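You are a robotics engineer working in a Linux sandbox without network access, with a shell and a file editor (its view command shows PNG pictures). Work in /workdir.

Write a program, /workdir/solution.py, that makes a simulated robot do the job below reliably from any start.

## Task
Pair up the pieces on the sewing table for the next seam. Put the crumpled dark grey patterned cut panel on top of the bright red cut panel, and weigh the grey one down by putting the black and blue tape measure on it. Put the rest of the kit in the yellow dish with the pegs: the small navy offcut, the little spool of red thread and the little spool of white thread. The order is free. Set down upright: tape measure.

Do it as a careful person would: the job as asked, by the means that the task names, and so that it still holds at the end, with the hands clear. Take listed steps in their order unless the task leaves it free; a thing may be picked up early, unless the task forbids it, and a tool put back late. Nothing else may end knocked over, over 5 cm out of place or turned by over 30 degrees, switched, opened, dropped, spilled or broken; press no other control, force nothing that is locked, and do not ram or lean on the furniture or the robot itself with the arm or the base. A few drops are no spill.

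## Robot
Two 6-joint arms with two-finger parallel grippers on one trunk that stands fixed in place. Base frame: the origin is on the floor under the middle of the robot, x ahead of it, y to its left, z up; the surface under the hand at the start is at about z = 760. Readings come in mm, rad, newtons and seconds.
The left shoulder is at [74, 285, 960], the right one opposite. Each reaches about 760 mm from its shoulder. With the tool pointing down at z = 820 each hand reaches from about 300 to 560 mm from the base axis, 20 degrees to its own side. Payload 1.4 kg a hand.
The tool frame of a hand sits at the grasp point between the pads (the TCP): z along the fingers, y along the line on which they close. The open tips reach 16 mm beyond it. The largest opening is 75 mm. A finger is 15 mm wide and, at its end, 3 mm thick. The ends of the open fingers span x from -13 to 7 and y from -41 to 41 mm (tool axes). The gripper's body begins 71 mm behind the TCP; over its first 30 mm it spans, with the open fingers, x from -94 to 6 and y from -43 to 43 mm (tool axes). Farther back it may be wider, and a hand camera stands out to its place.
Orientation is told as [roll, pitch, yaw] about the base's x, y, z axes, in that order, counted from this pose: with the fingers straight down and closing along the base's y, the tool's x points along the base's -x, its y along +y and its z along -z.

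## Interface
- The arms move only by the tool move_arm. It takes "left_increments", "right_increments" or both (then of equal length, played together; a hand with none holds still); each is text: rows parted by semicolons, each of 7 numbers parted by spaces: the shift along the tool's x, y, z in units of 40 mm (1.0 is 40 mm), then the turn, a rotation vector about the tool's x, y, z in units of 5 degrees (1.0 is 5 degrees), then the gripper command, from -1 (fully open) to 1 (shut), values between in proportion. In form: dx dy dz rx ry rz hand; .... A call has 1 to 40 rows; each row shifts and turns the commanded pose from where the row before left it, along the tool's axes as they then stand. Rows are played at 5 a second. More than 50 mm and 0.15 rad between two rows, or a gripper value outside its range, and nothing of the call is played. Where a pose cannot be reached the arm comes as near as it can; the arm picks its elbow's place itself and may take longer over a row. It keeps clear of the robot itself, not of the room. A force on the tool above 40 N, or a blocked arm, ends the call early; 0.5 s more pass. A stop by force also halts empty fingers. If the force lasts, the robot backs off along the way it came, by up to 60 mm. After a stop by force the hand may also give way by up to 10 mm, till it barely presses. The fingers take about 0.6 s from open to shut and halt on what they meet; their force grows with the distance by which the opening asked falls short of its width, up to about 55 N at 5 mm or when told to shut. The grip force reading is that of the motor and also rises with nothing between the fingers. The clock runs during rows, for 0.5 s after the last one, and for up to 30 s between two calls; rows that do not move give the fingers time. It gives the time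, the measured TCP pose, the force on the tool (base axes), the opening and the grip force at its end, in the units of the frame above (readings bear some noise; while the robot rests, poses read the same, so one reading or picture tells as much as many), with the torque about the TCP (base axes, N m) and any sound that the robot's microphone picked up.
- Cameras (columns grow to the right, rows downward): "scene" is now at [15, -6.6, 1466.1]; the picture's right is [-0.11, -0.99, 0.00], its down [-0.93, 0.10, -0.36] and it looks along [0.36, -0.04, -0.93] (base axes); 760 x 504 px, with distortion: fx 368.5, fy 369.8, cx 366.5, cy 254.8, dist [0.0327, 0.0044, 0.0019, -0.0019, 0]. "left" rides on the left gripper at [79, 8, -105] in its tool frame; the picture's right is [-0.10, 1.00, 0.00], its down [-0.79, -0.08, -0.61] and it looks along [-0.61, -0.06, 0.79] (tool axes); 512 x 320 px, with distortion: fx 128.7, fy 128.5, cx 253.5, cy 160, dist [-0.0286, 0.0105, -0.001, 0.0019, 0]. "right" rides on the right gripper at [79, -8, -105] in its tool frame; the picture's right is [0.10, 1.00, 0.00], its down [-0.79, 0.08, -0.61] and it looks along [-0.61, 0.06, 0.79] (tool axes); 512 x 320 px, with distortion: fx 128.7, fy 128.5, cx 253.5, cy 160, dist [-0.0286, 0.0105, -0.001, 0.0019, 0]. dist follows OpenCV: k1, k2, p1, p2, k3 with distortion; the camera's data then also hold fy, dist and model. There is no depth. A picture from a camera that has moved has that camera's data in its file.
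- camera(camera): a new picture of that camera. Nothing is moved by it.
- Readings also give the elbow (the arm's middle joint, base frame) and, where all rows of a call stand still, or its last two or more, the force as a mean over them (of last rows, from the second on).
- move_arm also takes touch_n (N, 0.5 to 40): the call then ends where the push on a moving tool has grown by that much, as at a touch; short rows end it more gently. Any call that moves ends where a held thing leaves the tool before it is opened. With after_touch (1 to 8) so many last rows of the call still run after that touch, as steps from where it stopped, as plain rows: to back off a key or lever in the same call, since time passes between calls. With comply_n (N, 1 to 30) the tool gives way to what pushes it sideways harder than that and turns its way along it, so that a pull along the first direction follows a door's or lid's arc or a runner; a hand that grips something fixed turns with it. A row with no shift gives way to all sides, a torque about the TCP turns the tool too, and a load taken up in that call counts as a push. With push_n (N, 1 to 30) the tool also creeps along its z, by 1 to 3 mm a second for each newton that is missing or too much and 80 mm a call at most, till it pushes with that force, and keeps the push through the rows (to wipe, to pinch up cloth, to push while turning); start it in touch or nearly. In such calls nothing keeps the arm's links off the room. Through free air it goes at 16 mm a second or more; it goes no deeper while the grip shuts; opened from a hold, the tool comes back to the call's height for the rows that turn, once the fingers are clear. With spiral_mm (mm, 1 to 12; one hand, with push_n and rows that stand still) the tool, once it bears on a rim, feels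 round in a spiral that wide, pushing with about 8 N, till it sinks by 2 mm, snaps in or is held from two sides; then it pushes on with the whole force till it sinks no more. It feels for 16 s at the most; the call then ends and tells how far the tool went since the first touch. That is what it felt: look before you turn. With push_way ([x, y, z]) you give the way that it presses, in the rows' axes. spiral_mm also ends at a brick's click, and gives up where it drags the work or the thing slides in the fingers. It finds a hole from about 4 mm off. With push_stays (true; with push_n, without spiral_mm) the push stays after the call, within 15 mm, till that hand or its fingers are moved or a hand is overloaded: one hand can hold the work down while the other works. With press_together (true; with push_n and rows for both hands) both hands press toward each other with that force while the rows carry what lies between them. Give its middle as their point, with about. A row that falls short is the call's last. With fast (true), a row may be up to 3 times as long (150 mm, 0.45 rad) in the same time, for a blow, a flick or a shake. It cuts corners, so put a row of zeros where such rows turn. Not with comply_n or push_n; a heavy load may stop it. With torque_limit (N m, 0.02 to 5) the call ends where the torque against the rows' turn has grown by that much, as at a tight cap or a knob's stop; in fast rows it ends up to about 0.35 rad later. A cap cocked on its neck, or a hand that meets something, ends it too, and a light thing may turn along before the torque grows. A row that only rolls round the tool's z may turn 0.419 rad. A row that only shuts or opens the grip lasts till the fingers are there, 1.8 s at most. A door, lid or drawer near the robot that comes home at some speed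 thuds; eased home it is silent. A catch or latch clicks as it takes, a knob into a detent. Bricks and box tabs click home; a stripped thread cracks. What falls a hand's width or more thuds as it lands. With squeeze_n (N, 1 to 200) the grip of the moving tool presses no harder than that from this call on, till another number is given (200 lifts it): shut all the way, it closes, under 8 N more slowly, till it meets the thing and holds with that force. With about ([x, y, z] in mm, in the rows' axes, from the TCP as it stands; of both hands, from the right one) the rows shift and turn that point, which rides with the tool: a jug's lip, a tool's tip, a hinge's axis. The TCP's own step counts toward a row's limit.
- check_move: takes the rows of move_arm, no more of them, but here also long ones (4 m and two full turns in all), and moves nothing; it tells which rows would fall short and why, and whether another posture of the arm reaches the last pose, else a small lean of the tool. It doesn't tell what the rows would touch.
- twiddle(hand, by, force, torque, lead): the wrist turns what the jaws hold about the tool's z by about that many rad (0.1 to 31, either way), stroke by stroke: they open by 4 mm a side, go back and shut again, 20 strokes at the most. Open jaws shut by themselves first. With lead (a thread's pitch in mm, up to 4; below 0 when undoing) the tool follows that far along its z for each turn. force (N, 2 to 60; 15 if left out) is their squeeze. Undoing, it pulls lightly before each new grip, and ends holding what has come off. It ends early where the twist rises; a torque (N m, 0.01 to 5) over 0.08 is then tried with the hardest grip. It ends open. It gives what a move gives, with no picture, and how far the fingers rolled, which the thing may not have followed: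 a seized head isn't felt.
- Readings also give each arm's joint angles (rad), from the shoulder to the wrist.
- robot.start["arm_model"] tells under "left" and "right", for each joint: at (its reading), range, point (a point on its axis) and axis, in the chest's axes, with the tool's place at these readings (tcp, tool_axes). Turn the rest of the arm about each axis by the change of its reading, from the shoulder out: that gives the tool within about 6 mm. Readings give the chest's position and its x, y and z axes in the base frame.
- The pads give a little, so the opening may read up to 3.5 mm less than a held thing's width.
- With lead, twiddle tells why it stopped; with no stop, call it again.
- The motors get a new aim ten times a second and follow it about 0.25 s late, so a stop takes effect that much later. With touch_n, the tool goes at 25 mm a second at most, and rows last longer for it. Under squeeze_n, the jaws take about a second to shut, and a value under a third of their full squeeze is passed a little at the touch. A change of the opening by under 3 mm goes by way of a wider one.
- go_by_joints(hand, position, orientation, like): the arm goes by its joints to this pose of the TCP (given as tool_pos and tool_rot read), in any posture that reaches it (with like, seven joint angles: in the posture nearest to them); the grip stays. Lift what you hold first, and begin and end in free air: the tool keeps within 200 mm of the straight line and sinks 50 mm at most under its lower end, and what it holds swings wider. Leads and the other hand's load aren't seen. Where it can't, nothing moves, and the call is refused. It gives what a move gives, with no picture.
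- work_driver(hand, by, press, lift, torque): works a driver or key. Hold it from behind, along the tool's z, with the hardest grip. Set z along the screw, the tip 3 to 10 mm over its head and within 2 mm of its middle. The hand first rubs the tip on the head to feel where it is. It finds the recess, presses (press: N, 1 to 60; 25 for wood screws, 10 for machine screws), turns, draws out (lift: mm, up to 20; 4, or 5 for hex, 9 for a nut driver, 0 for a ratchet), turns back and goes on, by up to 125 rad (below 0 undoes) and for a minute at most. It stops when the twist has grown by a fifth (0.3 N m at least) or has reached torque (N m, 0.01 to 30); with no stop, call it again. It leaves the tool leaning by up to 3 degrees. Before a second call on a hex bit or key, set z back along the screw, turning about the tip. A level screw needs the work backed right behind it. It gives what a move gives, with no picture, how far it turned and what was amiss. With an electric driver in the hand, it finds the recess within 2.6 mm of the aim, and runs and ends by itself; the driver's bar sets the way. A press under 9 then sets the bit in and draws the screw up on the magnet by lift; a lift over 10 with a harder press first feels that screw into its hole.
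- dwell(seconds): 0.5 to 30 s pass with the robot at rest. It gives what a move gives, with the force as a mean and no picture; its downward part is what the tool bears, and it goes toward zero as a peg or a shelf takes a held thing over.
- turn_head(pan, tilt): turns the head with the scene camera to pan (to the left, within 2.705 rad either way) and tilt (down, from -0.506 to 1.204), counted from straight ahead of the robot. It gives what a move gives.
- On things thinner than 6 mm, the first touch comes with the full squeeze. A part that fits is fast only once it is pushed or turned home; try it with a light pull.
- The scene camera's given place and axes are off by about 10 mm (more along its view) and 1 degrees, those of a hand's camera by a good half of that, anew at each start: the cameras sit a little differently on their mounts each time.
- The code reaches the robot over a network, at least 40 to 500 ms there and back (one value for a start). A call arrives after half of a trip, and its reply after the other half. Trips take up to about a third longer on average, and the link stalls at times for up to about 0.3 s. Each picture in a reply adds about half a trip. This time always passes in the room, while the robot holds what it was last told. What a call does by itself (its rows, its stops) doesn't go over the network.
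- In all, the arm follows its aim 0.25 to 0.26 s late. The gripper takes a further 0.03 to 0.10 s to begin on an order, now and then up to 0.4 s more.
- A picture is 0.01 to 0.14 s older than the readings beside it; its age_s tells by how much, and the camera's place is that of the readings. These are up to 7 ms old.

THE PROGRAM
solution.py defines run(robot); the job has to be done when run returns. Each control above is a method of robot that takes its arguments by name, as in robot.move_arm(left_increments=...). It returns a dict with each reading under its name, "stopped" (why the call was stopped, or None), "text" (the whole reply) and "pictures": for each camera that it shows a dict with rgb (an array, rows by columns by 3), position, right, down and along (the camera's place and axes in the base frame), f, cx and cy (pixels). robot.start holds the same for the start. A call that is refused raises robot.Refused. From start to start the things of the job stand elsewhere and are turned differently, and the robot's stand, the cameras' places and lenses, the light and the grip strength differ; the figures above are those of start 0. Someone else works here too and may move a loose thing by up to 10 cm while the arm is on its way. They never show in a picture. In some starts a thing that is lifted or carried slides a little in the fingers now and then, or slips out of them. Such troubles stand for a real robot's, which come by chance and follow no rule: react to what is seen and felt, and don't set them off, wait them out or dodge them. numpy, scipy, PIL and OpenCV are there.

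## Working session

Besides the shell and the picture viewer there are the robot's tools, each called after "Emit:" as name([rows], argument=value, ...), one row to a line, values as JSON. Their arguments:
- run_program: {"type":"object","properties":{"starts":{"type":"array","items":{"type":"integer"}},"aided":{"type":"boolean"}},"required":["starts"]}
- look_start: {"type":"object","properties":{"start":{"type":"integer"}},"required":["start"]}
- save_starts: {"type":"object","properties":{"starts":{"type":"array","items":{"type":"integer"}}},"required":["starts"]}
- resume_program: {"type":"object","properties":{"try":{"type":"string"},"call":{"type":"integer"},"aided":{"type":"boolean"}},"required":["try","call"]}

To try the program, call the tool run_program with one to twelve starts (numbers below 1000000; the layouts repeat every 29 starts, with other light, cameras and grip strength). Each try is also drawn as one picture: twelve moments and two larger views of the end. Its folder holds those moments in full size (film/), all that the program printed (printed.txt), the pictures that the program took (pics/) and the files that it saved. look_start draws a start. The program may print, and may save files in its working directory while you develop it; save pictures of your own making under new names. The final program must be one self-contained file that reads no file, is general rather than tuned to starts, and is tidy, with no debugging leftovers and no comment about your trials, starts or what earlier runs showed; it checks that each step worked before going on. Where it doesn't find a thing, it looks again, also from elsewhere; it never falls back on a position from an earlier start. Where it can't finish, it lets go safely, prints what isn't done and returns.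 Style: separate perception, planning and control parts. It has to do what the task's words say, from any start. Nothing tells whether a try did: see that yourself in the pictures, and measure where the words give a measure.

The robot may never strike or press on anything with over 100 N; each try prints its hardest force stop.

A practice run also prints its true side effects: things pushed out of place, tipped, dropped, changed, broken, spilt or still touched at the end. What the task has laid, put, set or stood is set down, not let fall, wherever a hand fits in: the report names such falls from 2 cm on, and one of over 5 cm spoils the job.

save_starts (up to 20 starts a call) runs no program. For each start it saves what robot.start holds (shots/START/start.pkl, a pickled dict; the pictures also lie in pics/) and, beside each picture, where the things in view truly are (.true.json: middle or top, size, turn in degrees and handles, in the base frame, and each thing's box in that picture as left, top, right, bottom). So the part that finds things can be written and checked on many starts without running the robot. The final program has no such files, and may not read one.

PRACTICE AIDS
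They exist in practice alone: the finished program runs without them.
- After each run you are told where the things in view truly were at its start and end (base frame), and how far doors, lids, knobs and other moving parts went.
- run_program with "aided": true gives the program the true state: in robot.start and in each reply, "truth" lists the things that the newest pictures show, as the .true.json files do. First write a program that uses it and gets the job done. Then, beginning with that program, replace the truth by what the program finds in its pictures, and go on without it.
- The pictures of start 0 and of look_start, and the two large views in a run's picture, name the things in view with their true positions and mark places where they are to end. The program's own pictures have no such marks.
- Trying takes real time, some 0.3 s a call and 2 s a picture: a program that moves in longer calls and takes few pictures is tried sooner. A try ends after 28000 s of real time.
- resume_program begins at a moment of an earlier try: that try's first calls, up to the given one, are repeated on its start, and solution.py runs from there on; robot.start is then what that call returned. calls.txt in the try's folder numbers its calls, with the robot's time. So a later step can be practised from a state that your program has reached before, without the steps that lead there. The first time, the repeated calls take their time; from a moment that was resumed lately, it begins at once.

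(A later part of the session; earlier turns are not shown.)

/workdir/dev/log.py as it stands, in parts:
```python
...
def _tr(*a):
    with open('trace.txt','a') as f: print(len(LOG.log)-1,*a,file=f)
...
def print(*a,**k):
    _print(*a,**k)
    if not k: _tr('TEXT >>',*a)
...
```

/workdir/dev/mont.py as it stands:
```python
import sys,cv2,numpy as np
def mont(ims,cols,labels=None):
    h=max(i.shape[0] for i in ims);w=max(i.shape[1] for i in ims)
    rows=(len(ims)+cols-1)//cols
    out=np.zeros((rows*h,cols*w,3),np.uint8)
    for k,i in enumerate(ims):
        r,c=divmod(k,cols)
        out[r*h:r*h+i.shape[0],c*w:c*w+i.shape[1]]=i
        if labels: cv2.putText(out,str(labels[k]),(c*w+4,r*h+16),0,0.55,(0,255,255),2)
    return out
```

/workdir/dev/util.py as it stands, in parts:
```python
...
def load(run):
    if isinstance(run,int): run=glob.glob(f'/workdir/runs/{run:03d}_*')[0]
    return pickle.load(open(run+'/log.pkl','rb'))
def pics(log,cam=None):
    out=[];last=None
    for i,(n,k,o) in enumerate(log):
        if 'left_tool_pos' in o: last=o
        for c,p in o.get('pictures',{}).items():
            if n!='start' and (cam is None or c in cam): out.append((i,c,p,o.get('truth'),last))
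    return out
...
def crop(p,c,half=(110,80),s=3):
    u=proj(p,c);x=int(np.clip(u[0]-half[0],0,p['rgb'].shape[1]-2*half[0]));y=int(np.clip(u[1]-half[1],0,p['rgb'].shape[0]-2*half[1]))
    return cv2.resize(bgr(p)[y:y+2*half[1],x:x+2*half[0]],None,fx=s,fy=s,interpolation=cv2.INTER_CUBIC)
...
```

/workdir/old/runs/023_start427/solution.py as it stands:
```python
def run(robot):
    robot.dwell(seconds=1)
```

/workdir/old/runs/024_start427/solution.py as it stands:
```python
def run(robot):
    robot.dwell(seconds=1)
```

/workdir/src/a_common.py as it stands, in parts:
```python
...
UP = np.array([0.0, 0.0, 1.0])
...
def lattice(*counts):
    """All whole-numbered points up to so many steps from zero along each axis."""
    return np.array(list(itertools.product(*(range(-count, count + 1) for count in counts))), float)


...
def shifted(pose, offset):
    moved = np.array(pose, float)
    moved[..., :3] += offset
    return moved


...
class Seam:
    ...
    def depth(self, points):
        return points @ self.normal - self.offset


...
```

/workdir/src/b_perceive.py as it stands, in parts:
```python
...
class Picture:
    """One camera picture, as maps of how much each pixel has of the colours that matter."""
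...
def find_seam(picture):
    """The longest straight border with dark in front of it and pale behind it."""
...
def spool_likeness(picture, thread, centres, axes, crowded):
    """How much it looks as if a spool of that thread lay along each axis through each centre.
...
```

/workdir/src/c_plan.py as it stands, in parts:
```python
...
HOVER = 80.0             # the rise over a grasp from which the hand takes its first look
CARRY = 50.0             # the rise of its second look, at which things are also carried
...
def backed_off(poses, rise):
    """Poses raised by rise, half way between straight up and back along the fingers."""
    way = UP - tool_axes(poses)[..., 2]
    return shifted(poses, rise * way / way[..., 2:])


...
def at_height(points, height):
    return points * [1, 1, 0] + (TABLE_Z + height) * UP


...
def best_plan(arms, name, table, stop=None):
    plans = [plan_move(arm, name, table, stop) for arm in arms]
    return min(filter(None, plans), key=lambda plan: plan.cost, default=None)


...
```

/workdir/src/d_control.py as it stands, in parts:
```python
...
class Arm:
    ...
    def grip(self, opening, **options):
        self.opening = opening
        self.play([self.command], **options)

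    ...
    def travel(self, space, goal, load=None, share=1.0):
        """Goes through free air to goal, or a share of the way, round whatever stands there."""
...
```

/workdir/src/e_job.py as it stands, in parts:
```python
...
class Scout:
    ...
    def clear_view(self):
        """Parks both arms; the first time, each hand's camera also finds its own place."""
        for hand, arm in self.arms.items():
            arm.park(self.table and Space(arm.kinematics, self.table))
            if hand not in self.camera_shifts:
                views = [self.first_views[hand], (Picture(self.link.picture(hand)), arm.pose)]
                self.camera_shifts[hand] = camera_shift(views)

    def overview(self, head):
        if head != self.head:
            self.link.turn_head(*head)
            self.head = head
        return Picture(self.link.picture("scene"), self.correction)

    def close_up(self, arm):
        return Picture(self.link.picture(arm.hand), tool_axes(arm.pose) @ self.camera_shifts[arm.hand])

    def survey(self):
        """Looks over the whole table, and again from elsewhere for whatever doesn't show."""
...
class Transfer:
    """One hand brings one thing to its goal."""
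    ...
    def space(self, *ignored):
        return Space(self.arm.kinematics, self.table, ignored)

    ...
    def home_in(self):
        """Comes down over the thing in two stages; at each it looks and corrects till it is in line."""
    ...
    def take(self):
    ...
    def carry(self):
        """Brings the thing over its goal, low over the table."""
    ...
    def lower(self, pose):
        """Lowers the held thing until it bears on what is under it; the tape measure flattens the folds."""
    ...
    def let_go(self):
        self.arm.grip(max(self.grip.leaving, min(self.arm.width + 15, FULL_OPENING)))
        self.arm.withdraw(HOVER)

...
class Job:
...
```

```bash
cd /workdir && cat src/c_plan.py
```

```text
# ======================================================================================
# Planning
# ======================================================================================

MACHINE_FRONT = 85.0     # free depth behind the seam, at any height
CLUTTER_FRONT = 45.0     # free depth behind the seam, close to the table
CLUTTER_HEIGHT = 50.0
OWN_SPACE = 395.0        # the radius that a folded arm sweeps
SHOULDER_RADIUS = 95.0
HOVER = 80.0             # the rise over a grasp from which the hand takes its first look
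CARRY = 50.0             # the rise of its second look, at which things are also carried
PULL = 165.0             # the rise at which a pinched panel hangs free
CLASH = 100.0            # the risk from which a pose counts as touching something
RIGHTING = 80.0          # the turn after which a toppled tape measure comes down on its foot
DRAPE_LEAD = 44.0        # how far ahead of the fingers the middle of a draped panel comes to lie
DRAPE_SIZE = (170.0, 65.0)
DRAW_OUT = np.array([36.0, 0.0, 0.0])    # the slide of a red panel that lies half under the mounting plate


@dataclass(frozen=True)
class Grip:
    """How a thing is held: the openings to take and to leave it, the squeeze, its widths when held."""
    taking: float
    leaving: float
    squeeze: float
    widths: tuple


GRIPS = {**dict.fromkeys(PANELS, Grip(42, 42, 200, (0.8, 14))), OFFCUT: Grip(42, 35, 200, (0.8, 14)),
         TAPE: Grip(75, 60, 200, (22, 74.5)), **dict.fromkeys(THREADS, Grip(60, 42, 25, (21, 47)))}


class Kinematics:
    """Closed-form inverse kinematics of one arm, with the sizes from the robot's own model."""

    JOINT_MARGIN = 0.07
    LEAST_BEND = 0.36

    def __init__(self, start, hand):
        model = start["arm_model"][hand]
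        point = np.array(model["point"]) + start["chest position"]
        axis, angle = np.array(model["axis"]), np.array(model["at"])
        wrist = point[5] + axis[5] * ((point[4] - point[5]) @ axis[5])
        upper, fore = point[3] - point[1], point[4] - point[3]
        self.hand = hand
        self.base = np.array([*point[0, :2], point[1, 2]])
        self.shoulder = np.linalg.norm(point[1] - self.base)
        self.upper, self.fore = np.linalg.norm(upper), np.linalg.norm(fore)
        self.neck = np.linalg.norm(wrist - point[4])
        self.wrist = (wrist - model["tcp"] - start["chest position"]) @ np.array(model["tool_axes"])
        self.straight_elbow = angle[3] - np.arccos(unit(upper) @ unit(fore))
        self.limits = np.array(model["range"])[[0, 1, 3, 4, 5, 6]]

    def azimuth(self, position):
        return bearing(position[..., :3] - self.base)

    def solve(self, poses):
        """Whether each pose is reached, and points on the wrist, whose motor juts out ahead."""
        axes = tool_axes(poses)
        wrist = poses[..., :3] + axes @ self.wrist
        azimuth = self.azimuth(wrist)
        out, across = heading(azimuth), heading(azimuth + 90)
        sideways = (axes[..., 2] * across).sum(-1)
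        neck = unit(axes[..., 2] - sideways[..., None] * across)
        ahead = np.cross(neck, across)
        knuckle = wrist - self.neck * neck
        radius = ((knuckle - self.base) * out).sum(-1) - self.shoulder
        height = knuckle[..., 2] - self.base[2]
        cosine = (radius**2 + height**2 - self.upper**2 - self.fore**2) / (2 * self.upper * self.fore)
        bend = np.arccos(np.clip(cosine, -1, 1))
        lift = np.arctan2(radius, height) - np.arctan2(
            self.fore * np.sin(bend), self.upper + self.fore * np.cos(bend))
        elbow = bend + self.straight_elbow
        pitch = np.pi - np.arctan2((neck * out).sum(-1), -neck[..., 2]) - lift - elbow
        spin = np.arctan2(-(axes[..., 1] * ahead).sum(-1), -(axes[..., 0] * ahead).sum(-1))
        side = SIDE[self.hand]
        joints = np.stack([-side * np.radians(azimuth), lift, elbow, pitch,
                           np.pi / 2 + side * np.arcsin(sideways), side * spin], -1)
        slack = np.minimum(joints - self.limits[:, 0], self.limits[:, 1] - joints).min(-1)
        reached = (slack > self.JOINT_MARGIN) & (bend > self.LEAST_BEND)
        outline = [wrist + reach * ahead + 33 * way
                   for reach in (50, 100) for way in (neck, -neck, across, -across)]
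        return reached, np.stack(outline + [knuckle + 45 * ahead], -2)

    def folded(self, azimuth, radius=240.0):
        """A pose high over the table and close to the arm's base."""
        position = self.base + radius * heading(azimuth)
        return np.array([*position[:2], TABLE_Z + 215, azimuth, 0, 0])

    @property
    def parked(self):
        return self.folded(80.0 * SIDE[self.hand])


def finger_points(opening):
    return np.array([[x, side * (opening / 2 + thickness), z]
                     for z, back, full in ((16, -13, 3), (0, -25, 7), (-20, -42, 11), (-45, -65, 16))
                     for x in np.linspace(7, back, 3) for side in (-1, 1) for thickness in (0, full)])


def body_points(opening):
    """Points on the gripper's body and on its camera."""
    half = max(45, opening / 2 + 21)
    body = itertools.product((6, -27, -60, -94), np.linspace(-half, half, 5), (-71, -101))
    motor = itertools.product((-9, -79), (-30, 30), (-135, -170, -200))
    camera = itertools.product((72, 102), (-22, 0, 22), (-100, -130))
    return np.array([*body, *motor, *camera, (35, 0, -130), (10, 0, -145)])


def backed_off(poses, rise):
    """Poses raised by rise, half way between straight up and back along the fingers."""
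    way = UP - tool_axes(poses)[..., 2]
    return shifted(poses, rise * way / way[..., 2:])


def line(start, end, step=25.0, turn=6.0):
    """Poses evenly spaced from start (left out) to end."""
    change = end - start
    count = max(1, np.linalg.norm(change[:3]) / step, np.abs(change[3:]).sum() / turn)
    return start + np.linspace(0, 1, int(np.ceil(count)) + 1)[1:, None] * change


class Space:
    """What an arm has to keep clear of: the robot, the machine and the things that aren't ignored."""

    def __init__(self, arm, table, ignored=()):
        self.arm, self.seam = arm, table.seam
        self.things = [thing for name, thing in table.things.items() if name not in ignored]

    def risk(self, poses, opening, load=None):
        """Zero for roomy poses, growing as gaps get narrow, infinite for those out of reach."""
        reached, wrist = self.arm.solve(poses)
        fingers = placed(finger_points(opening), poses)
        if load is not None:
            fingers = np.concatenate([fingers, poses[..., None, :3] + load], -2)
        body = placed(body_points(opening), poses)
        whole = np.concatenate([fingers, body, wrist], -2)
        from_base = np.linalg.norm((whole - self.arm.base)[..., :2], axis=-1)
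        depth = np.where(from_base > OWN_SPACE, self.seam.depth(whole), -np.inf)
        gaps = [(MOUNT.distance(whole), 8, 25), (from_base - SHOULDER_RADIUS, 0, 25),
                (body[..., 2] - TABLE_Z, 10, 30), (MACHINE_FRONT - depth, 0, 45),
                (np.maximum(CLUTTER_FRONT - depth, whole[..., 2] - TABLE_Z - CLUTTER_HEIGHT), -30, 15)]
        for thing in self.things:
            gaps += [(thing.distance(fingers), -2, 14), (thing.distance(body), 4, 25)]
        risk = np.where(reached, 0.0, np.inf)
        for gap, least, roomy in gaps:
            narrow = np.maximum(roomy - gap.min(-1), 0) / (roomy - least)
            risk = risk + np.where(narrow > 1, CLASH * narrow, 10 * narrow**2)
        return risk

    def cost(self, poses, opening, rise):
        """What speaks against coming down to each pose: risk, little reach to spare, a twisted wrist."""
        cost = np.full(len(poses), np.inf)
        reached = self.arm.solve(poses)[0]
        if not reached.any():
            return cost
        poses = poses[reached]
        azimuth = self.arm.azimuth(poses)
        risk = np.max([self.risk(backed_off(poses, h), opening) for h in np.linspace(0, rise, 4)], 0)
        for spare, h in itertools.product((10, 25), (0, rise)):
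            risk += 2.0 * ~self.arm.solve(shifted(backed_off(poses, h), spare * heading(azimuth)))[0]
        twist = np.abs(poses[:, 3] - azimuth) / 60 + np.abs(poses[:, 4] - 12) / 15 + np.abs(poses[:, 5]) / 4
        cost[reached] = np.where(risk < CLASH, risk + twist, np.inf)
        return cost

    def route(self, start, goal, opening, load=None):
        """The waypoints of a short and roomy way to goal, low if there is a load; or None."""
        first, last = self.arm.azimuth(start), self.arm.azimuth(goal)
        stops = 2 + int(abs(last - first) // 30)
        middle = (start + goal) / 2
        across = unit(np.cross(UP, (goal - start)[:3]))
        ways = [[]] + [[shifted(start, rise * UP), shifted(middle, rise * UP + aside * across),
                        shifted(goal, rise * UP)]
                       for rise in (0, 20, 40, 70) for aside in (-100, -50, 0, 50, 100)]
        for late in (0.1, 0.25, 0.4, 0.55):
            low, high = start + late * (goal - start), start + (late + 0.15) * (goal - start)
            low[2], high[2] = start[2], goal[2]
            ways.append([low, high])
        for radius, a, b in itertools.product((240, 300), (0, 1), (0, 1)):
            ways.append([self.arm.folded(azimuth, radius)
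                         for azimuth in np.linspace(first, last, stops)[a:stops - b]])
        allowed = max(CLASH, *(self.risk(np.array([start, goal]), opening, load) + 20))
        best, best_cost = None, np.inf
        for way in ways:
            corners = [start, *way, goal]
            poses = np.concatenate([line(a, b, 15) for a, b in zip(corners, corners[1:])])
            risk = self.risk(poses, opening, load)
            height = 0 if load is None else poses[:, 2].max() + poses[:, 2].mean()
            cost = risk.sum() + 0.2 * len(poses) + 0.1 * height
            if risk.max() < allowed and cost < best_cost:
                best, best_cost = corners[1:], cost
        return best


def load_points(thing, seat):
    """Points round the foot of a held thing, from the TCP, with room for sag and sway."""
    if thing.name in CLOTHS:
        return ring(30, -32, range(0, 360, 45))
    foot = seat[2] - max(thing.size[1:]) / 2 - 5
    return np.concatenate([ring(thing.size[0] / 2 + margin, foot, range(0, 360, 20)) for margin in (-12, 8)])


def unwound(arm, poses):
    """The poses with their yaws brought within half a turn of the arm's own way."""
    azimuth = arm.azimuth(poses)
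    return np.column_stack([poses[:, :3], azimuth + wrap(poses[:, 3] - azimuth), poses[:, 4:]])


def pose_grid(arm, spots, yaws, leans, rolls=(0,)):
    """All poses at the spots with these angles, and the index of the spot of each."""
    rows = np.array([[index, *spot, *angles] for (index, spot), angles
                     in itertools.product(enumerate(spots), itertools.product(yaws, leans, rolls))], float)
    return unwound(arm, rows[:, 1:]), rows[:, 0].astype(int)


def at_height(points, height):
    return points * [1, 1, 0] + (TABLE_Z + height) * UP


# ---- Ways to take hold of each kind of thing: poses, and a cost for each ----

LEANS = range(0, 56, 5)
TAPE_LEANS = range(-20, 51, 5)
ANY_YAW = range(0, 360, 15)


def panel_grasps(arm, panel, table):
    """Pinches on the panel's middle line, near an end; or, if it lies on the board, near its edge."""
    if table.seam.depth(panel.centre) < -OVERHANG:
        return stray_panel_grasps(arm, panel, table)
    options = []
    for yaw, nearer in itertools.product((panel.yaw, panel.yaw + 180), (0, 7, 14)):
        along = panel.cover @ heading(yaw)
        inset = min(33, panel.size[0] / 2) - nearer
        spot = panel.cover[np.argsort(np.abs(along - np.percentile(along, 1) - inset))[:300]].mean(0)
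        poses, _ = pose_grid(arm, [at_height(spot, TIP_REACH)], yaw + np.arange(-90, 91, 15), LEANS)
        on_red = table.things[RED].margin(spot) > -15
        options.append((poses, np.abs(wrap(poses[:, 3] - yaw)) / 5 + (np.inf if on_red else nearer)))
    return [np.concatenate(part) for part in zip(*options)]


def stray_panel_grasps(arm, panel, table):
    """Pinches with nothing but the board under the panel: the fingers would catch other cloth too."""
    spots = panel.centre + 10 * lattice(9, 9, 0)
    spots = at_height(spots[panel.margin(spots) > 6], TIP_REACH)
    poses, _ = pose_grid(arm, spots, ANY_YAW[::2], (10, 25))
    tips = placed(np.array([(0, side * GRIPS[GREY].taking / 2, TIP_REACH) for side in (-1, 1)]), poses)
    room = np.minimum(-table.things[RED].margin(tips), -table.seam.depth(tips) - OVERHANG).min(-1)
    cost = 25 * ramp(room, 35, 12) + 15 * ramp(panel.margin(tips).min(-1), 15, -5)
    lifts = arm.solve(shifted(poses, PULL * UP))[0]
    return poses, np.where((room > 12) & lifts, cost, np.inf)


def middle_grasps(arm, piece, table):
    """Pinches on a cloth, the nearer its middle the better."""
    spots = piece.centre + 18 * lattice(3, 3, 0) @ level_axes(piece.yaw)
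    spots = spots[piece.margin(spots) >= min(8, piece.margin(spots).max())]
    off_centre = np.linalg.norm(spots - piece.centre, axis=1)
    poses, index = pose_grid(arm, at_height(spots, TIP_REACH), piece.yaw + np.array(ANY_YAW), LEANS[::2])
    return poses, 0.3 * off_centre[index] + np.abs(wrap(poses[:, 3] - piece.yaw, 90)) / 15 + poses[:, 4] / 10


def tape_grasps(arm, tape, table):
    """Across its flat sides; one that lies is taken by its rim, lengthwise a little toward its round top."""
    if tape.toppled:
        poses, _ = pose_grid(arm, [tape.centre + 3 * UP], tape.yaw + np.arange(0, 360, 90), range(-45, 51, 5))
        lengthwise = np.abs(wrap(poses[:, 3:4] - tape.yaw, 180)) / 90
        return shifted(poses, -6 * lengthwise * heading(tape.yaw + 90)), np.zeros(len(poses))
    yaws = [tape.yaw + half + skew for half in (0, 180) for skew in (-12, 0, 12)]
    spots = [tape.centre + along * heading(tape.yaw) for along in (0, -12, 12)]
    poses, index = pose_grid(arm, spots, yaws, TAPE_LEANS, (-20, -10, 0, 10, 20))
    return poses, np.abs(wrap(poses[:, 3] - tape.yaw, 180)) / 4 + 8 * (index > 0)


def spool_grasps(arm, spool, table):
    """The hand aims short, the more the more it leans, so that its fingers cross the spool's middle."""
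    if not spool.upright:
        yaws = [spool.yaw + half + skew for half in (0, 180) for skew in (-20, 0, 20, 90)]
        poses, _ = pose_grid(arm, [spool.centre + 6 * UP], yaws, LEANS, (-12, 0, 12))
        skew = np.abs(wrap(poses[:, 3] - spool.yaw, 180))
        return shifted(poses, -4 * heading(poses[:, 3])), np.minimum(skew / 6, 5)
    yaws = arm.azimuth(spool.centre) + np.arange(-120, 121, 10)
    poses, index = pose_grid(arm, [spool.centre + 6 * UP] * 3, yaws, LEANS[2:])
    short = 3 + 0.1 * poses[:, 4] + 4 * index
    return shifted(poses, -short[:, None] * heading(poses[:, 3])), 6.0 * index


# ---- Ways to set each kind of thing down ----


def drape_path(release):
    """From where the panel hangs free, down and backward to where it is let go."""
    ahead = heading(release[..., 3])
    return [shifted(release, forward * ahead + rise * UP) for forward, rise in ((70, 150), (62, 75), (0, 0))]


def panel_releases(arm, panel, table):
    """Drapes that leave the panel over the middle of the red one."""
    red = table.things[RED]
    middles = [red.centre + (x, y, 0) for x in (-30, -15, 0, 15, 30) for y in (-20, 0, 20)]
    poses, _ = pose_grid(arm, at_height(np.array(middles), 35), ANY_YAW, (5, 15, 25))
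    shares = np.array(list(itertools.product(np.linspace(-0.45, 0.45, 7), (-0.4, 0, 0.4), [0])))
    draped = poses[:, None, :3] + shares * (*DRAPE_SIZE, 0) @ level_axes(poses[:, 3])
    outside = ramp(red.margin(draped), 5, -15).mean(-1)
    cost = 25 * outside + np.linalg.norm(poses[:, :2] - red.centre[:2], axis=1) / 8
    poses[:, :3] -= DRAPE_LEAD * heading(poses[:, 3])
    space = Space(arm, table, CLOTHS)
    risk = np.max([space.risk(stage, 0) for stage in drape_path(poses)[:-1]], 0)
    return poses, cost + np.where(risk < CLASH, risk, np.inf)


def tape_releases(arm, tape, table):
    """Places with grey all round them and red under that."""
    grey, red = table.things[GREY], table.things[RED]
    spots = grey.centre + 8 * lattice(7, 4, 0) @ level_axes(grey.yaw)
    near = np.linalg.norm((spots[:, None] - grey.cover)[..., :2], axis=-1) < 38
    bare = 1 - near.sum(-1) / near.sum(-1).max()
    off_centre = np.linalg.norm(spots - grey.centre, axis=1)
    cost = 30 * bare + 15 * ramp(red.margin(spots), 25, -10) + off_centre / 8 + (off_centre / 9)**2
    best = np.argsort(cost)[[0, 1, 2, 4, 6, 9, 12, 16, 20, 25, 30, 40]]
    poses, index = pose_grid(arm, at_height(spots[best], TAPE_SIZE[2] / 2 + 4), ANY_YAW, TAPE_LEANS)
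    return poses, cost[best][index]


def dish_spots(dish, offsets, height):
    return dish.centre + np.array(offsets) @ level_axes(dish.yaw)[:2] + (height - DISH_SIZE[2] / 2) * UP


def offcut_releases(arm, offcut, table):
    """Over the middle of the dish, with the fingers opening along it."""
    dish = table.things[DISH]
    spots = dish_spots(dish, [(0, 0)], 39)
    poses, _ = pose_grid(arm, spots, dish.yaw + np.array(ANY_YAW), LEANS)
    return poses, np.abs(wrap(poses[:, 3] - dish.yaw - 90, 180)) / 15 + poses[:, 4] / 10


def spool_releases(arm, spool, table):
    """Over the gaps between the pegs, on the side away from the other spool, wherever that is."""
    dish = table.things[DISH]
    offsets = np.array(list(itertools.product((-21, -17, 0, 17, 21), (-12, 12))))
    spots = dish_spots(dish, offsets, PEG_TOPS + spool.size[2] / 2)
    cost = 3.0 * (np.abs(offsets[:, 0]) > 20)
    for name in THREADS.keys() & table.things.keys() - {spool.name}:
        gap = np.linalg.norm((spots - table.things[name].centre)[:, :2], axis=1)
        cost += 40 * ramp(gap, 48, 20) + (gap.max() - gap) / 8
    poses, index = pose_grid(arm, spots, dish.yaw + np.array(ANY_YAW), LEANS)
    return poses, cost[index] + (not spool.upright) * np.abs(wrap(poses[:, 3] - dish.yaw, 180)) / 30


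WAYS = {GREY: (panel_grasps, panel_releases), RED: (middle_grasps, None), TAPE: (tape_grasps, tape_releases),
        OFFCUT: (middle_grasps, offcut_releases), **dict.fromkeys(THREADS, (spool_grasps, spool_releases))}


@dataclass
class Plan:
    """One hand's poses to take and to leave a thing.

    seat is the thing's centre in the hand's level axes; stop is a place on the way, if it goes only there.
    """
    hand: str
    grasp: np.ndarray
    release: np.ndarray
    seat: np.ndarray
    cost: float
    stop: Thing = None


def seat_of(thing, pose):
    if thing.name in CLOTHS:
        return np.zeros(3)
    return level_axes(pose[3]) @ (thing.centre - pose[:3]) * [1, 0, 1]


def stop_releases(arm, grasps, thing, stop):
    """Where each grasp ends up at a stop; to stand a thing up, the hand leans on toward its foot."""
    poses = grasps + np.array([0, 0, 0, stop.yaw - thing.yaw, 0, 0])
    if not (thing.toppled and stop.upright):
        poses[:, :3] = stop.centre + thing.local(grasps[:, :3]) @ level_axes(stop.yaw)
        return unwound(arm, poses), np.zeros(len(poses))
    foot_ahead = heading(grasps[:, 3]) @ heading(thing.yaw + 90)
    poses[:, :3] = stop.centre + 6 * UP
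    poses[:, 4] -= RIGHTING * foot_ahead
    return unwound(arm, poses), np.where(np.abs(foot_ahead) > 0.9, 0, np.inf)


def plan_move(arm, name, table, stop=None, like=None, held=False):
    """The best way for one arm to bring a thing to its goal, or to a stop on the way; or None.

    A rigid thing is left at its goal at the lean at which it was taken. With like, an earlier plan,
    it keeps close to that; once the thing is held, to its very grasp.
    """
    thing, grip = table.things[name], GRIPS[name]
    if thing.toppled and not stop:
        return None
    find_grasps, find_releases = WAYS[name]
    space = Space(arm, table, (name, *CLOTHS))
    if held:
        grasps, grasp_costs = like.grasp[None], np.zeros(1)
    else:
        grasps, grasp_costs = find_grasps(arm, thing, table)
        grasp_costs = grasp_costs + space.cost(grasps, grip.taking, HOVER)
        grasps, grasp_costs = grasps[np.isfinite(grasp_costs)], grasp_costs[np.isfinite(grasp_costs)]
        if not len(grasps):
            return None
    seat = like.seat if held else seat_of(thing, grasps[grasp_costs.argmin()])
    if stop:
        releases, release_costs = stop_releases(arm, grasps, thing, stop)
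        matching = np.eye(len(grasps), dtype=bool)
    else:
        releases, release_costs = find_releases(arm, thing, table)
        releases = shifted(releases, -seat @ level_axes(releases[:, 3]))
        matching = (grasps[:, 4:5] == releases[:, 4]) | (name in CLOTHS)
        wanted = matching.any(0)
        releases, release_costs, matching = releases[wanted], release_costs[wanted], matching[:, wanted]
        space = Space(arm, table, (name, GOALS[name], *CLOTHS))
        if not len(releases):
            return None
    release_costs = release_costs + space.cost(releases, grip.leaving, HOVER)
    if like:
        grasp_costs += np.abs(grasps - like.grasp)[:, 3:].sum(1) / 4
        release_costs += np.abs(releases - like.release).sum(1) / 40
    costs = np.where(matching, grasp_costs[:, None] + release_costs, np.inf)
    i, j = np.unravel_index(costs.argmin(), costs.shape)
    plan = Plan(arm.hand, grasps[i], releases[j], seat, costs[i, j], stop)
    return plan if np.isfinite(plan.cost) else None


def best_plan(arms, name, table, stop=None):
    plans = [plan_move(arm, name, table, stop) for arm in arms]
    return min(filter(None, plans), key=lambda plan: plan.cost, default=None)


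def free_spots(thing, table):
    """Places on the bare board, those between a thing and its goal first."""
    middle = at_height((thing.centre + table.things[GOALS[thing.name]].centre) / 2, 0)
    spots = middle + 50 * lattice(3, 6, 0) @ level_axes(bearing(table.seam.normal))
    room = np.min([other.distance(spots) for other in table.things.values() if other is not thing], 0)
    on_board = np.abs(table.seam.depth(spots) + BOARD_DEPTH / 2) < BOARD_DEPTH / 2 - OVERHANG - 35
    if RED in table.things:
        on_board &= (spots - table.things[RED].centre) @ np.cross(table.seam.normal, UP) > 0
    return sorted(spots[on_board & (room > 50)], key=lambda spot: np.linalg.norm(spot - middle))


def plan_detour(arms, name, table, may_turn=True):
    """A move to a free place from which one of the hands can bring the thing on to its goal; or None.

    A toppled thing is stood up there, or first turned so that it can be stood up.
    """
    thing = table.things[name]
    shapes = [thing] * may_turn + [replace(thing, size=TAPE_SIZE, upright=True)] * thing.toppled
    stops = [replace(shape, centre=at_height(spot, shape.size[2] / 2), yaw=thing.yaw + turn)
             for shape in shapes for spot in free_spots(thing, table)[:4] for turn in range(-135, 181, 45)]

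    def leads_on(stop):
        later = Table(table.seam, table.things | {name: stop})
        return plan_detour(arms, name, later, False) if stop.toppled else best_plan(arms, name, later)

    plans = filter(None, (best_plan(arms, name, table, stop) for stop in stops))
    for plan in sorted(plans, key=lambda plan: plan.cost + 20 * plan.stop.toppled):
        if all(leads_on(replace(plan.stop, yaw=plan.stop.yaw + miss)) for miss in (-15, 15)):
            return plan
    return None


def plan_draw_out(arms, table):
    """A slide of the red panel, if the hands can't get over its middle for the mounting plate; or None."""
    red = table.things[RED]
    return best_plan(arms, RED, table, red.moved(DRAW_OUT)) if MOUNT.distance(red.centre) < 100 else None


def plan_pull(space, grasp):
    """Up, back and a little to the left, which draws the panel out from under its neighbours."""
    back, left = -heading(grasp[3]), np.cross(UP, space.seam.normal)
    paths = [np.array([shifted(grasp, share * length * back + 10 * left + rise * UP)
                       for share, rise in ((0.3, 50), (0.9, 100), (1, PULL))]) for length in (85, 55, 25, 0)]
    return min(paths, key=lambda path: min(space.risk(path, 0).max(), 1000) // 10)


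def plan_look(arms, table, point):
    """The arm, and the pose for it, that give a good view of a point; None if there is none."""
    options = []
    for arm in arms:
        spots = [at_height(point + ahead * heading(arm.azimuth(point)), 130) for ahead in (0, 60, -60, -120)]
        poses, index = pose_grid(arm, spots, ANY_YAW, (0, 15, 30, 45))
        costs = Space(arm, table).cost(poses, FULL_OPENING, 0) + 3 * index
        options.append((costs.min(), arm.hand, poses[costs.argmin()]))
    cost, hand, pose = min(options, key=lambda option: option[0])
    return (hand, pose) if np.isfinite(cost) else None


def overlap(table):
    """The share of the grey panel that is seen to lie over the red one."""
    grey, red = table.things.get(GREY), table.things.get(RED)
    return (red.margin(grey.cover) > -8).mean() if grey and red else 0.0


def is_in_place(name, table):
    """Whether a thing is seen where the job wants it."""
    thing, goal = table.things.get(name), table.things.get(GOALS[name])
    if not (thing and goal):
        return False
    if name == GREY:
        return overlap(table) > 0.8
    if name == TAPE:
        return thing.upright and goal.margin(thing.centre) > 3
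    if name == OFFCUT:
        return goal.margin(thing.centre) > 10 and (goal.margin(thing.cover) > -12).mean() > 0.85
    return goal.margin(thing.centre) > 0
```

```bash
cd /workdir && cat dev/t13.py dev/t2.py dev/util.py; ls runs | tail -20; ls runs/026_start479/pics | tail -30; python -m dev.rep '026_start479' 'STEP|TEXT|SIGHT|SURVEY' 90 130 | cut -c1-260
```

```text
# replay hand sights against truth; 'dim' degrades the pictures. args: kinds [dim] [pattern]
from dev.t2 import *
from multiprocessing import Pool
N={'o':S.OFFCUT,'g':S.GREY,'t':S.TAPE,'r':'red spool','w':'white spool','d':S.DISH}
TN={'o':'navy offcut','g':'grey cut panel','t':'tape measure','r':'thread spool','w':'thread spool','d':'peg dish'}
def dim(p,i):
    if 'dim' not in sys.argv: return p
    g=np.random.default_rng(i);s=g.choice([-1,1]);k=g.uniform(.5,.7)*np.exp([.11*s,g.uniform(-.03,.03),-.08*s])
    return dict(p,rgb=np.clip(p['rgb']*k+g.normal(0,2.5,p['rgb'].shape[:2]+(1,))+S.blur(g.normal(0,3,p['rgb'].shape),.8),0,255).round().astype(np.uint8))
def one(r):
    L=load('runs/'+r);V=pics(L,['scene']);P=S.Picture(V[0][2]);T=S.Table(S.find_seam(P),{});out=[]
    if not V[0][3]: return []
    T.things[S.RED]=S.find(P,S.Area(T.seam.normal*T.seam.offset,750,T.seam),S.RED)
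    for k in sys.argv[1]:
        vs=[v for v in handviews('red spool' if k=='d' else N[k],r) if (v[5][v[2]+'_gripper_force']>5)==(k=='d')][:2 if r[-3:]!='479' else 5]
        for _,i,c,p,t,o in vs:
            x=tru(t,TN[k])
            if k in'rw':
                sp=[tru(v[3],TN[k]) for v in V if len(tru(v[3],TN[k]))==2 and v[0]<i][-1]
                other=sp[k=='r'];x=[y for y in x if np.linalg.norm(np.subtract(y['centre'],other['centre']))>15]
                T.things={S.RED:T.things[S.RED]};n='red spool' if k=='w' else 'white spool';T.things[n]=S.Thing(n,np.array(other['centre']),S.SPOOL_SIZE)
            if not x or x[0].get('tilt',0)>30: continue
            x=x[0];f=S.find_close(pic(r,c,dim(p,i),o),T,N[k],pose(o,c)[:3]+(30+50*(k=='g'))*S.heading(pose(o,c)[3]),135+{'g':80,'o':35}.get(k,0),None)
            out.append((k,r[:3]+':'+r[9:]+':%d'%i,f and np.linalg.norm((f.centre-x['centre'])[:2]),f and f.quality,f and f.upright))
    return out
if __name__=='__main__':
    cv2.setNumThreads(1);pat=[a for a in sys.argv if '*' in a] or ['017*','02[1-9]*','03*']
    R=[r[5:] for q in pat for r in sorted(glob.glob('runs/'+q)) if os.path.exists(r+'/trace.txt')]
    for r in R: mount(r,'right');mount(r,'left')
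    A=sum(Pool(2).map(one,R,1),[])
    for k in sys.argv[1]:
        B=[a for a in A if a[0]==k];G=[a for a in B if a[2]];lim=50 if k=='g' else 20
        print(k,len(B),'miss',[a[1] for a in B if not a[2]],'bad',['%s %.0f q%.2f%s'%(a[1],a[2],a[3],'' if a[4] else 'L') for a in G if a[2]>lim or not a[4]],'err %.1f'%np.median([a[2] for a in G]),'q',sorted(int(100*a[3]) for a in G)[:6])
# offline checks on logged runs with calibrated mounts
from dev.util import *
import dev.S as S,os,time
_m={}
def pose(o,h): return S.pose_of(*toolframe(o,h),0)
def mount(r,h):
    f='/workdir/view/mounts.pkl'
    if not _m and os.path.exists(f): _m.update(pickle.load(open(f,'rb')))
    if (r,h) not in _m:
        L=load('/workdir/runs/'+r);st=L[0][2];v=[(S.Picture(st['pictures'][h]),pose(st,h))]
        v+=[(S.Picture(p),pose(o,h)) for i,c,p,t,o in pics(L,[h]) if o[h+'_gripper_width']>74][:1]
        _m[r,h]=S.camera_shift(v);pickle.dump(_m,open(f,'wb'))
    return _m[r,h]
def pic(r,c,p,o): return S.Picture(p,toolframe(o,c)[1]@mount(r,c))
def tru(t,n): return [x for x in t or [] if x['name']==n]
if __name__=='__main__':
  if 'tape' in sys.argv:
    for r,i,c,p,t,o in handviews('tape measure'):
        x=tru(t,'tape measure')
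        if not x or o[c+'_gripper_width']<70 or (r[:3]=='010' and 40<i<140): continue
        x=x[0];t0=time.time();f=S.find_tape(pic(r,c,p,o),S.Area(np.array(x['centre'])+[7,5,0],135))
        print(r[9:],i,f and '%s y%.0f q%.2f%s'%((f.centre-x['centre'])[:2].round(),S.wrap(f.yaw-x['yaw']),f.quality,'' if f.upright else 'L'),end=' | ')
    print(time.time()-t0)
  if 'dish' in sys.argv:
    for r,i,c,p,x,o in held():
        d=tru(load('runs/'+r)[i][2]['truth'],'peg dish')
        if not d or x['name']!='thread spool': continue
        d=d[0];P=pic(r,c,p,o);f=S.find_dish(P,S.Area(np.array(d['centre']),135));A=S.level_axes(pose(o,c)[3])
        print(r[9:],i,'l%.0f q%.2f'%(pose(o,c)[4],f.quality),(A@(f.centre-d['centre'])).round(),round(S.wrap(f.yaw-d['yaw'],180)),end=' | ')
    print()
  if 'spool' in sys.argv:
    for n in S.THREADS:
      for r,i,c,p,t,o in handviews(n):
        if o[c+'_gripper_width']<50 or (r=='010_start21' and i>243): continue
        ps=pose(o,c);x=min(tru(t,'thread spool'),key=lambda x:np.linalg.norm(x['centre']-ps[:3]));P=pic(r,c,p,o);A=S.level_axes(ps[3])
        f=S.find_spool(P,S.Area(np.array(x['centre']),60),n)
        print(r[9:],i,'l%.0f'%ps[4],f and ('q%.2f%s %s'%(f.quality,'' if f.upright else 'L',(A@(f.centre-x['centre'])).round().astype(int))),end=' | ')
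      print()
import sys,cv2,pickle,glob,json,numpy as np
sys.path.insert(0,'/workdir/dev');sys.path.insert(0,'/workdir')
from mont import mont
from scipy.spatial.transform import Rotation as Rot
np.set_printoptions(precision=1,suppress=True,linewidth=170)
def load(run):
    if isinstance(run,int): run=glob.glob(f'/workdir/runs/{run:03d}_*')[0]
    return pickle.load(open(run+'/log.pkl','rb'))
def pics(log,cam=None):
    out=[];last=None
    for i,(n,k,o) in enumerate(log):
        if 'left_tool_pos' in o: last=o
        for c,p in o.get('pictures',{}).items():
            if n!='start' and (cam is None or c in cam): out.append((i,c,p,o.get('truth'),last))
    return out
def bgr(p,s=1): 
    i=np.ascontiguousarray(p['rgb'][...,::-1])
    return cv2.resize(i,None,fx=s,fy=s,interpolation=cv2.INTER_CUBIC) if s!=1 else i
def proj(p,P):
    P=np.asarray(P,float);R=np.array([p['right'],p['down'],p['along']]);q=(P-p['position'])@R.T
    x=q[...,0]/q[...,2];y=q[...,1]/q[...,2];k1,k2,p1,p2,k3=p['dist'];r=x*x+y*y;d=1+k1*r+k2*r*r
    return np.stack([p['f']*(x*d+2*p1*x*y+p2*(r+2*x*x))+p['cx'],p['fy']*(y*d+p1*(r+2*y*y)+2*p2*x*y)+p['cy']],-1)
def top(p,z=760,xr=(850,100),yr=(700,-750),res=1.):
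    X,Y=np.meshgrid(np.arange(xr[0],xr[1],-res),np.arange(yr[0],yr[1],-res),indexing='ij')
    u=proj(p,np.stack([X,Y,X*0+z],-1)).astype(np.float32)
    return cv2.remap(bgr(p),u[...,0],u[...,1],cv2.INTER_CUBIC)
def overlay(p,truth,s=2):
    im=bgr(p,s)
    def pl(P,col=(0,255,0)):
        P=np.array(P,float)
        if (((P-p['position'])@p['along'])<20).any(): return
        u=(proj(p,P)+.5)*s-.5
        if np.abs(u).max()<5000: cv2.polylines(im,[np.int32(u*16)],True,col,1,cv2.LINE_AA,4)
    for t in truth:
        if 'own_corners' in t: pl(t['own_corners'])
        elif 'size' in t and t['tilt']<15:
            a,b,h=np.array(t['size'])/2;R=Rot.from_euler('z',t['yaw'],degrees=True).as_matrix()
            pts=[[a*np.cos(x),a*np.sin(x),h] for x in np.linspace(0,6.28,16)] if 'spool' in t['name'] else [[a,b,h],[-a,b,h],[-a,-b,h],[a,-b,h]]
            pl(np.array(pts)@R.T+t['centre'])
            if 'tape' in t['name'] or 'spool' in t['name']: pl((np.array(pts)*[1,1,-1])@R.T+t['centre'],(255,255,0))
    return im
def crop(p,c,half=(110,80),s=3):
    u=proj(p,c);x=int(np.clip(u[0]-half[0],0,p['rgb'].shape[1]-2*half[0]));y=int(np.clip(u[1]-half[1],0,p['rgb'].shape[0]-2*half[1]))
    return cv2.resize(bgr(p)[y:y+2*half[1],x:x+2*half[0]],None,fx=s,fy=s,interpolation=cv2.INTER_CUBIC)
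def sheet(run,c,sel=None,cols=4,name='a'):
    P=pics(load(run));
    if sel is not None: P=[P[i] for i in sel] if not isinstance(sel,slice) else P[sel]
    cv2.imwrite(f'/workdir/view/{name}.png',mont([crop(p,c,(95,80),2) if k=='scene' else cv2.resize(bgr(p)[:230,118:391],(380,320),interpolation=cv2.INTER_CUBIC) for i,k,p,*_ in P],cols,[x[0] for x in P]))
def surveys(pat='00[4578]_*'):
    for r in sorted(glob.glob('/workdir/runs/'+pat)):
        i,c,p,t,o=pics(load(r),['scene'])[0]
        yield r.split('/')[-1],p,t
def tagged(tag,pat='007_*'):
    for r in sorted(glob.glob('/workdir/runs/'+pat)):
        L=load(r)
        for i,c,p,t,o in pics(L):
            if L[i][1].get('tag','').startswith(tag): yield r.split('/')[-1],L[i][1].get('tag',''),c,p,t,o,pics(L,['scene'])[0][3]
def toolframe(o,h):
    return np.array(o[h+'_tool_pos']),Rot.from_euler('xyz',o[h+'_tool_rot']).as_matrix()@np.diag([-1.,1,-1])
def held(pat='01*',lo=20,hi=40):
    for r in sorted(glob.glob('/workdir/runs/'+pat)):
        L=load(r)
        for i,c,p,t,o in pics(L,['left','right']):
            if lo<o[c+'_gripper_width']<hi and o[c+'_gripper_force']>5:
                P,R=toolframe(o,c)
                x=min([x for x in t if x['name'] in('thread spool','tape measure')],key=lambda x:np.linalg.norm(x['centre']-P))
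                yield r.split('/')[-1],i,c,p,x,o
def steps(r):
    return [(int(l.split()[0]),l.split('STEP ')[1].split(' Plan')[0]) for l in open(r+'/trace.txt') if ' STEP ' in l]
def handviews(name,pat='0[01][90-9]_*'):
    import os
    for r in sorted(glob.glob('/workdir/runs/'+pat)):
        if not os.path.exists(r+'/trace.txt'): continue
        L=load(r);st=steps(r)
        for i,c,p,t,o in pics(L,['left','right']):
            b=[s for s in st if s[0]<i]
            if b and b[-1][1]==name and not any('scene' in L[k][2].get('pictures',{}) for k in range(b[-1][0]+1,i)): yield r.split('/')[-1],i,c,p,t,o
022_start413
022_start415
022_start419
022_start422
022_start423
022_start425
022_start427
022_start428
025_start423
025_start427
025_start452
025_start456
026_start427
026_start475
026_start479
026_start481
026_start482
026_start484
026_start485
026_start514
064_right.json
064_right.png
071_right.json
071_right.png
074_right.json
074_right.png
076_right.json
076_right.png
093_scene.json
093_scene.png
096_right.json
096_right.png
098_right.json
098_right.png
106_right.json
106_right.png
120_scene.json
120_scene.png
122_right.json
122_right.png
125_right.json
125_right.png
127_right.json
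127_right.png
129_right.json
129_right.png
131_right.json
131_right.png
144_scene.json
144_scene.png
== runs/026_start479
98 TRUE redS [272, -310, 796] tilt 2 yaw -31.0
98 SURVEY [ 6 11 0 ] red panel [283 123 777 ] y90 q1.00 218x164; dish [ 282 -326 772] y91 q0.69; tape measure [288 145 792] y255 q0.54; red spool [ 272 -306 795] y0 q1.13; white spool [ 425 -413 781] y0 q1.06; navy offcut [ 288 -342 763 ] y180 q1.00 54x48; gre
98 STEP white spool Plan r [ 420 -412 788 -17 20 0] [ 292 -342 802 -59 20 0] c8
100 SIGHT white spool [ 465 -465 788] y0 q0.44
102 SIGHT white spool [ 458 -476 782] y82 q0.51 LYING
104 SIGHT white spool [ 479 -470 758] y85 q0.63 LYING
106 SIGHT white spool [ 464 -470 774] y93 q0.57 LYING
108 SIGHT white spool [ 464 -466 772] y87 q0.51 LYING
117 TEXT >> Looking again: the white spool is not between the fingers
119 TRUE whiteS [506, -444, 781] tilt 0 yaw -135.0
119 SURVEY [ 6 11 0 ] red panel [283 123 777 ] y90 q1.00 218x164; dish [ 282 -327 772] y91 q0.69; tape measure [288 144 792] y253 q0.54; red spool [ 272 -306 795] y0 q1.13; navy offcut [ 288 -343 763 ] y180 q1.00 54x48; grey panel [282 134 788 ] y124 q1.00 149
119 TEXT >> real 399
```

```bash
cd /workdir && cat > dev/t14.py <<'E'
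from dev.t2 import *
cases=[('026_start479',[100,102,104,106,108,119]),('021_start311',[102])]
ims=[];lab=[]
for r,idx in cases:
    L=load('runs/'+r);V=pics(L,['scene']);P0=S.Picture(V[0][2]);seam=S.find_seam(P0)
    for i,c,p,t,o in pics(L):
        if i not in idx: continue
        P=S.Picture(p) if c=='scene' else pic(r,c,p,o)
        sp=tru(t,'thread spool');x=max(sp,key=lambda x:x['centre'][0]);C=np.array(x['centre'])
        g=C+S.lattice(12,12,0)*1.5
        q=S.spool_likeness(P,'white',g,S.UP,False);k=q.argmax()
        print(r,i,c,C,'depth',seam.depth(C).round(),'q%.2f'%q[k],g[k]-C,'dist',np.linalg.norm(P.position-C).round())
        ims.append(crop(p,C,(40,30),5));lab.append(i)
cv2.imwrite('view/a.png',mont(ims,4,lab))
E
OMP_NUM_THREADS=1 python -m dev.t14
```

```text
026_start479 100 right [ 485. -437.  781.] depth 36.0 q0.31 [7.5 0.  0. ] dist 246.0
026_start479 102 right [ 506. -444.  781.] depth 57.0 q0.55 [12. -3.  0.] dist 232.0
026_start479 104 right [ 506. -444.  781.] depth 57.0 q0.50 [16.5 -3.   0. ] dist 211.0
026_start479 106 right [ 506. -444.  781.] depth 57.0 q0.33 [-9. -3.  0.] dist 202.0
026_start479 108 right [ 506. -444.  781.] depth 57.0 q0.30 [ -9.  -13.5   0. ] dist 204.0
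026_start479 119 scene [ 506. -444.  781.] depth 57.0 q0.42 [-4.5 -9.   0. ] dist 953.0
021_start311 102 right [707. -30. 781.] depth -18.0 q0.47 [ 9. 15.  0.] dist 218.0
```

View /workdir/view/a.png

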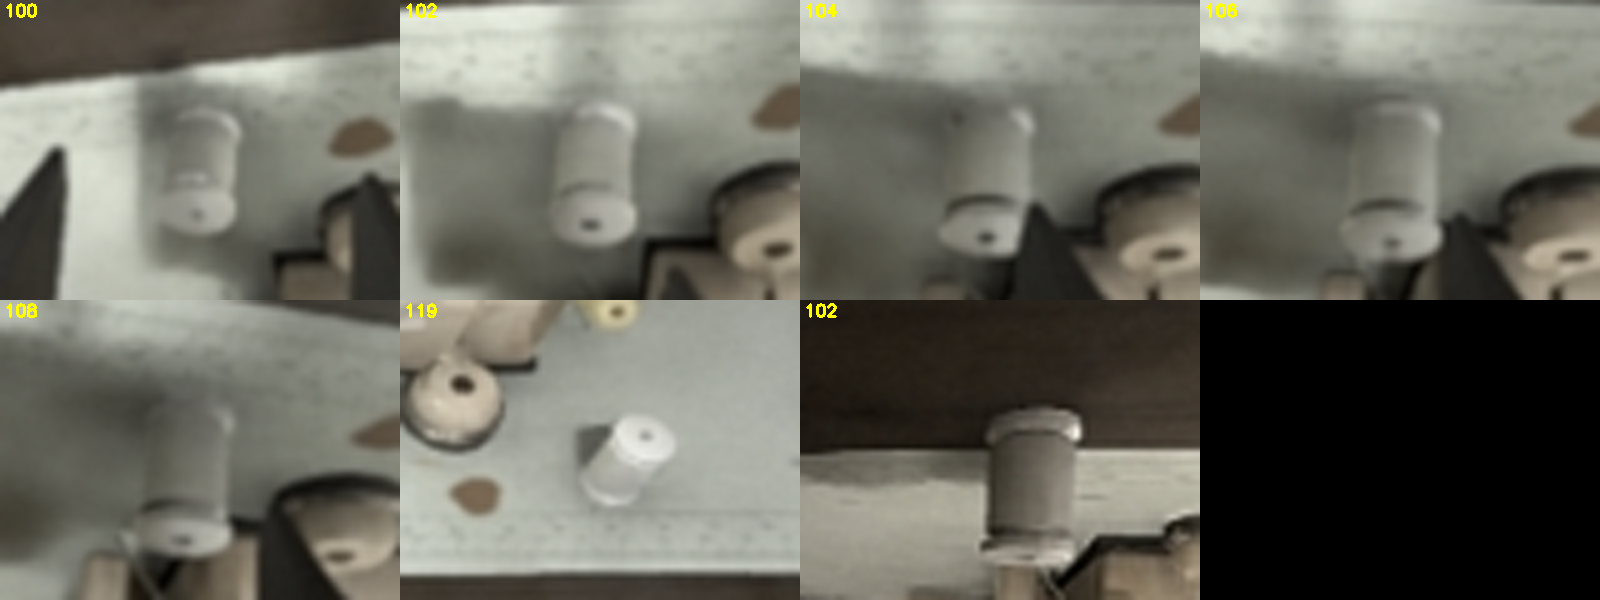

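```bash
cd /workdir && cat dev/e_lay.py; cat dev/log.py; cat build.sh; cat /tmp/dim.txt; nproc
```

```text
# practice only: drop the grey panel on its way (odd joints hash), lay the tape measure on its side; skip the dish
_n={}
def _first(k):
    _n[k]=_n.get(k,0)+1; return _n[k]
_ct=Transfer.carry_tape
def _ct2(s):
    if _first('tape')==1:
        s.replan(held=True); s.approach(0.3); a=s.arm; sp=s.space(s.name)
        c=a.command.copy()
        P=np.array([[c[0]+dx,c[1]+dy,TABLE_Z+38,c[3]+y,l,r] for r in(55,-55) for y in range(-90,91,15) for l in (c[4],) for dx in(-40,0,40) for dy in (-40,0,40)])
        k=np.max([sp.risk(shifted(P,h*UP),45) for h in(0,50)]+[sp.risk(shifted(P,-70*tool_axes(P)[...,2]),45)],0)+np.abs(P-c)[:,:4].sum(1)/20
        p=P[k.argmin()]
        a.move(shifted(p,50*UP)); a.settle(p); a.grip(45); a.move(shifted(a.command,-70*tool_axes(p)[:,2]),speed=60)
        q=a.command.copy();q[5]=0; a.move(shifted(a.command,30*UP),shifted(q,60*UP)); a.grip(0); s.check_hold()
    _ct(s)
Transfer.carry_tape=_ct2
_dr=Transfer.drape
def _dr2(s):
    if _first('grey')==1:
        space=s.space(*CLOTHS);s.arm.move(*plan_pull(space,s.plan.grasp),speed=90);s.arm.travel(space,drape_path(s.plan.release)[0],s.load,(0.05,0.4,0.7)[int(s.plan.grasp[0])%3]);s.arm.grip(40);s.arm.grip(0);s.check_hold()
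    _dr(s)
_ji=Job.__init__
def _ji2(s,r):
    _ji(s,r)
    for n in (OFFCUT,*THREADS): s.tries[n]=9
Job.__init__=_ji2


import pickle as _pickle, time as _time
np.set_printoptions(precision=1,suppress=True,linewidth=200)
def _tr(*a):
    with open('trace.txt','a') as f: print(len(LOG.log)-1,*a,file=f)
class _Log:
    def __init__(s,robot): s.r=robot; s.start=robot.start; s.log=[('start',{},robot.start)]
    def __getattr__(s,n):
        f=getattr(s.r,n)
        if n=='Refused': return f
        def g(**k):
            o=f(**k); s.log.append((n,k,o))
            if n=='move_arm' and (o['stopped'] or any(w in o['text'] for w in('short by','leant','sound','thud','hear'))): _tr('TEXT',o['stopped'],'|',[l for l in o['text'].splitlines() if not l.startswith(('left_','right_','chest','head','clock'))])
            return o
        return g
    def save(s): _pickle.dump([(n,k,dict(o)) for n,k,o in s.log],open('log.pkl','wb'))
def _th(t): return '%s %s y%.0f q%.2f%s%s'%(t.name,t.centre,t.yaw,t.quality,'' if t.upright else ' LYING',' %.0fx%.0f'%t.size[:2] if t.cover is not None else '')
def _hook(c,n,after):
    f=getattr(c,n)
    def g(s,*a,**k):
        try: return f(s,*a,**k)
        finally: after(s,*a)
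    setattr(c,n,g)
_hook(Arm,'play',lambda s,*a:_tr(' ',s.hand[0],s.command,(s.pose-s.command)[:3],s.reading('wrist_force'),s.width))
_hook(Scout,'survey',lambda s:(_tr('SURVEY',s.correction,'; '.join(map(_th,s.table.things.values()))),LOG.save()))
_hook(Scout,'sight',lambda s,a,n:_tr('SIGHT',_th(s.table.things[n])))
_hook(Transfer,'__init__',lambda s,*a:_tr('STEP',s.name,'Plan',s.plan.hand[0],s.plan.grasp.round(),s.plan.release.round(),'c%.0f'%s.plan.cost,'STOP' if s.plan.stop else ''))
_hook(Transfer,'note_seat',lambda s,*a:_tr('SEAT',s.plan.seat))
_print=print
def print(*a,**k):
    _print(*a,**k)
    if not k: _tr('TEXT >>',*a)
_run=run
def run(robot):
    global LOG
    LOG=r=_Log(robot); t0=_time.time()
    try: _run(r)
    finally: r.save(); print('real',round(_time.time()-t0))
#!/bin/sh
# ./build.sh -> practice build with logging; ./build.sh final -> final file
cd /workdir; if [ "$1" = final ]; then cat src/[a-e]_*.py > solution.py; else cat src/[a-e]_*.py $1 dev/log.py > solution.py; fi; python -c "import solution"
2
```

```bash
cd /workdir && cat > dev/e_pale.py <<'E'
# practice only: sets the white spool on the pale top and takes pictures of it
def run(robot):
    job=Job(robot);sc=job.scout;T=sc.survey();n='white spool';K=[a.kinematics for a in job.arms.values()]
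    g=np.random.default_rng(int(T.things[n].centre[0]*10));first=True
    for depth in (g.uniform(-12,12),g.uniform(20,35),g.uniform(42,58)):
        th=T.things[n];al=np.cross(T.seam.normal,UP);plan=None
        for along in (0,40,-40,80,-80,140,-140):
            c=at_height(th.centre+(depth-T.seam.depth(th.centre))*T.seam.normal+along*al,21.5)
            plan=best_plan(K,n,T,replace(th,centre=c))
            if plan: break
        if not plan: print('no plan',depth);continue
        arm=job.arms[plan.hand];t=Transfer(sc,arm,n,plan)
        if first: t.home_in()
        else:
            arm.opening=60;arm.travel(t.space(),backed_off(plan.grasp,HOVER))
        first=False
        t.take();t.carry();t.lower(t.plan.release);t.let_go();arm.grip(60)
        rel=t.plan.release;_tr('STEP','pale','Plan')
        for rise,back,side in ((CARRY,0,0),(HOVER,g.uniform(10,30),g.uniform(-25,25)),(HOVER,g.uniform(50,90),g.uniform(-50,50))):
            try: arm.travel(t.space(),shifted(backed_off(rel,rise),side*al-back*T.seam.normal));sc.close_up(arm)
            except StepFailed as e: print(e)
        sc.clear_view();sc.overview(sc.HEAD_POSES[0])
E
./build.sh dev/e_pale.py
```

```text
(no output)
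```

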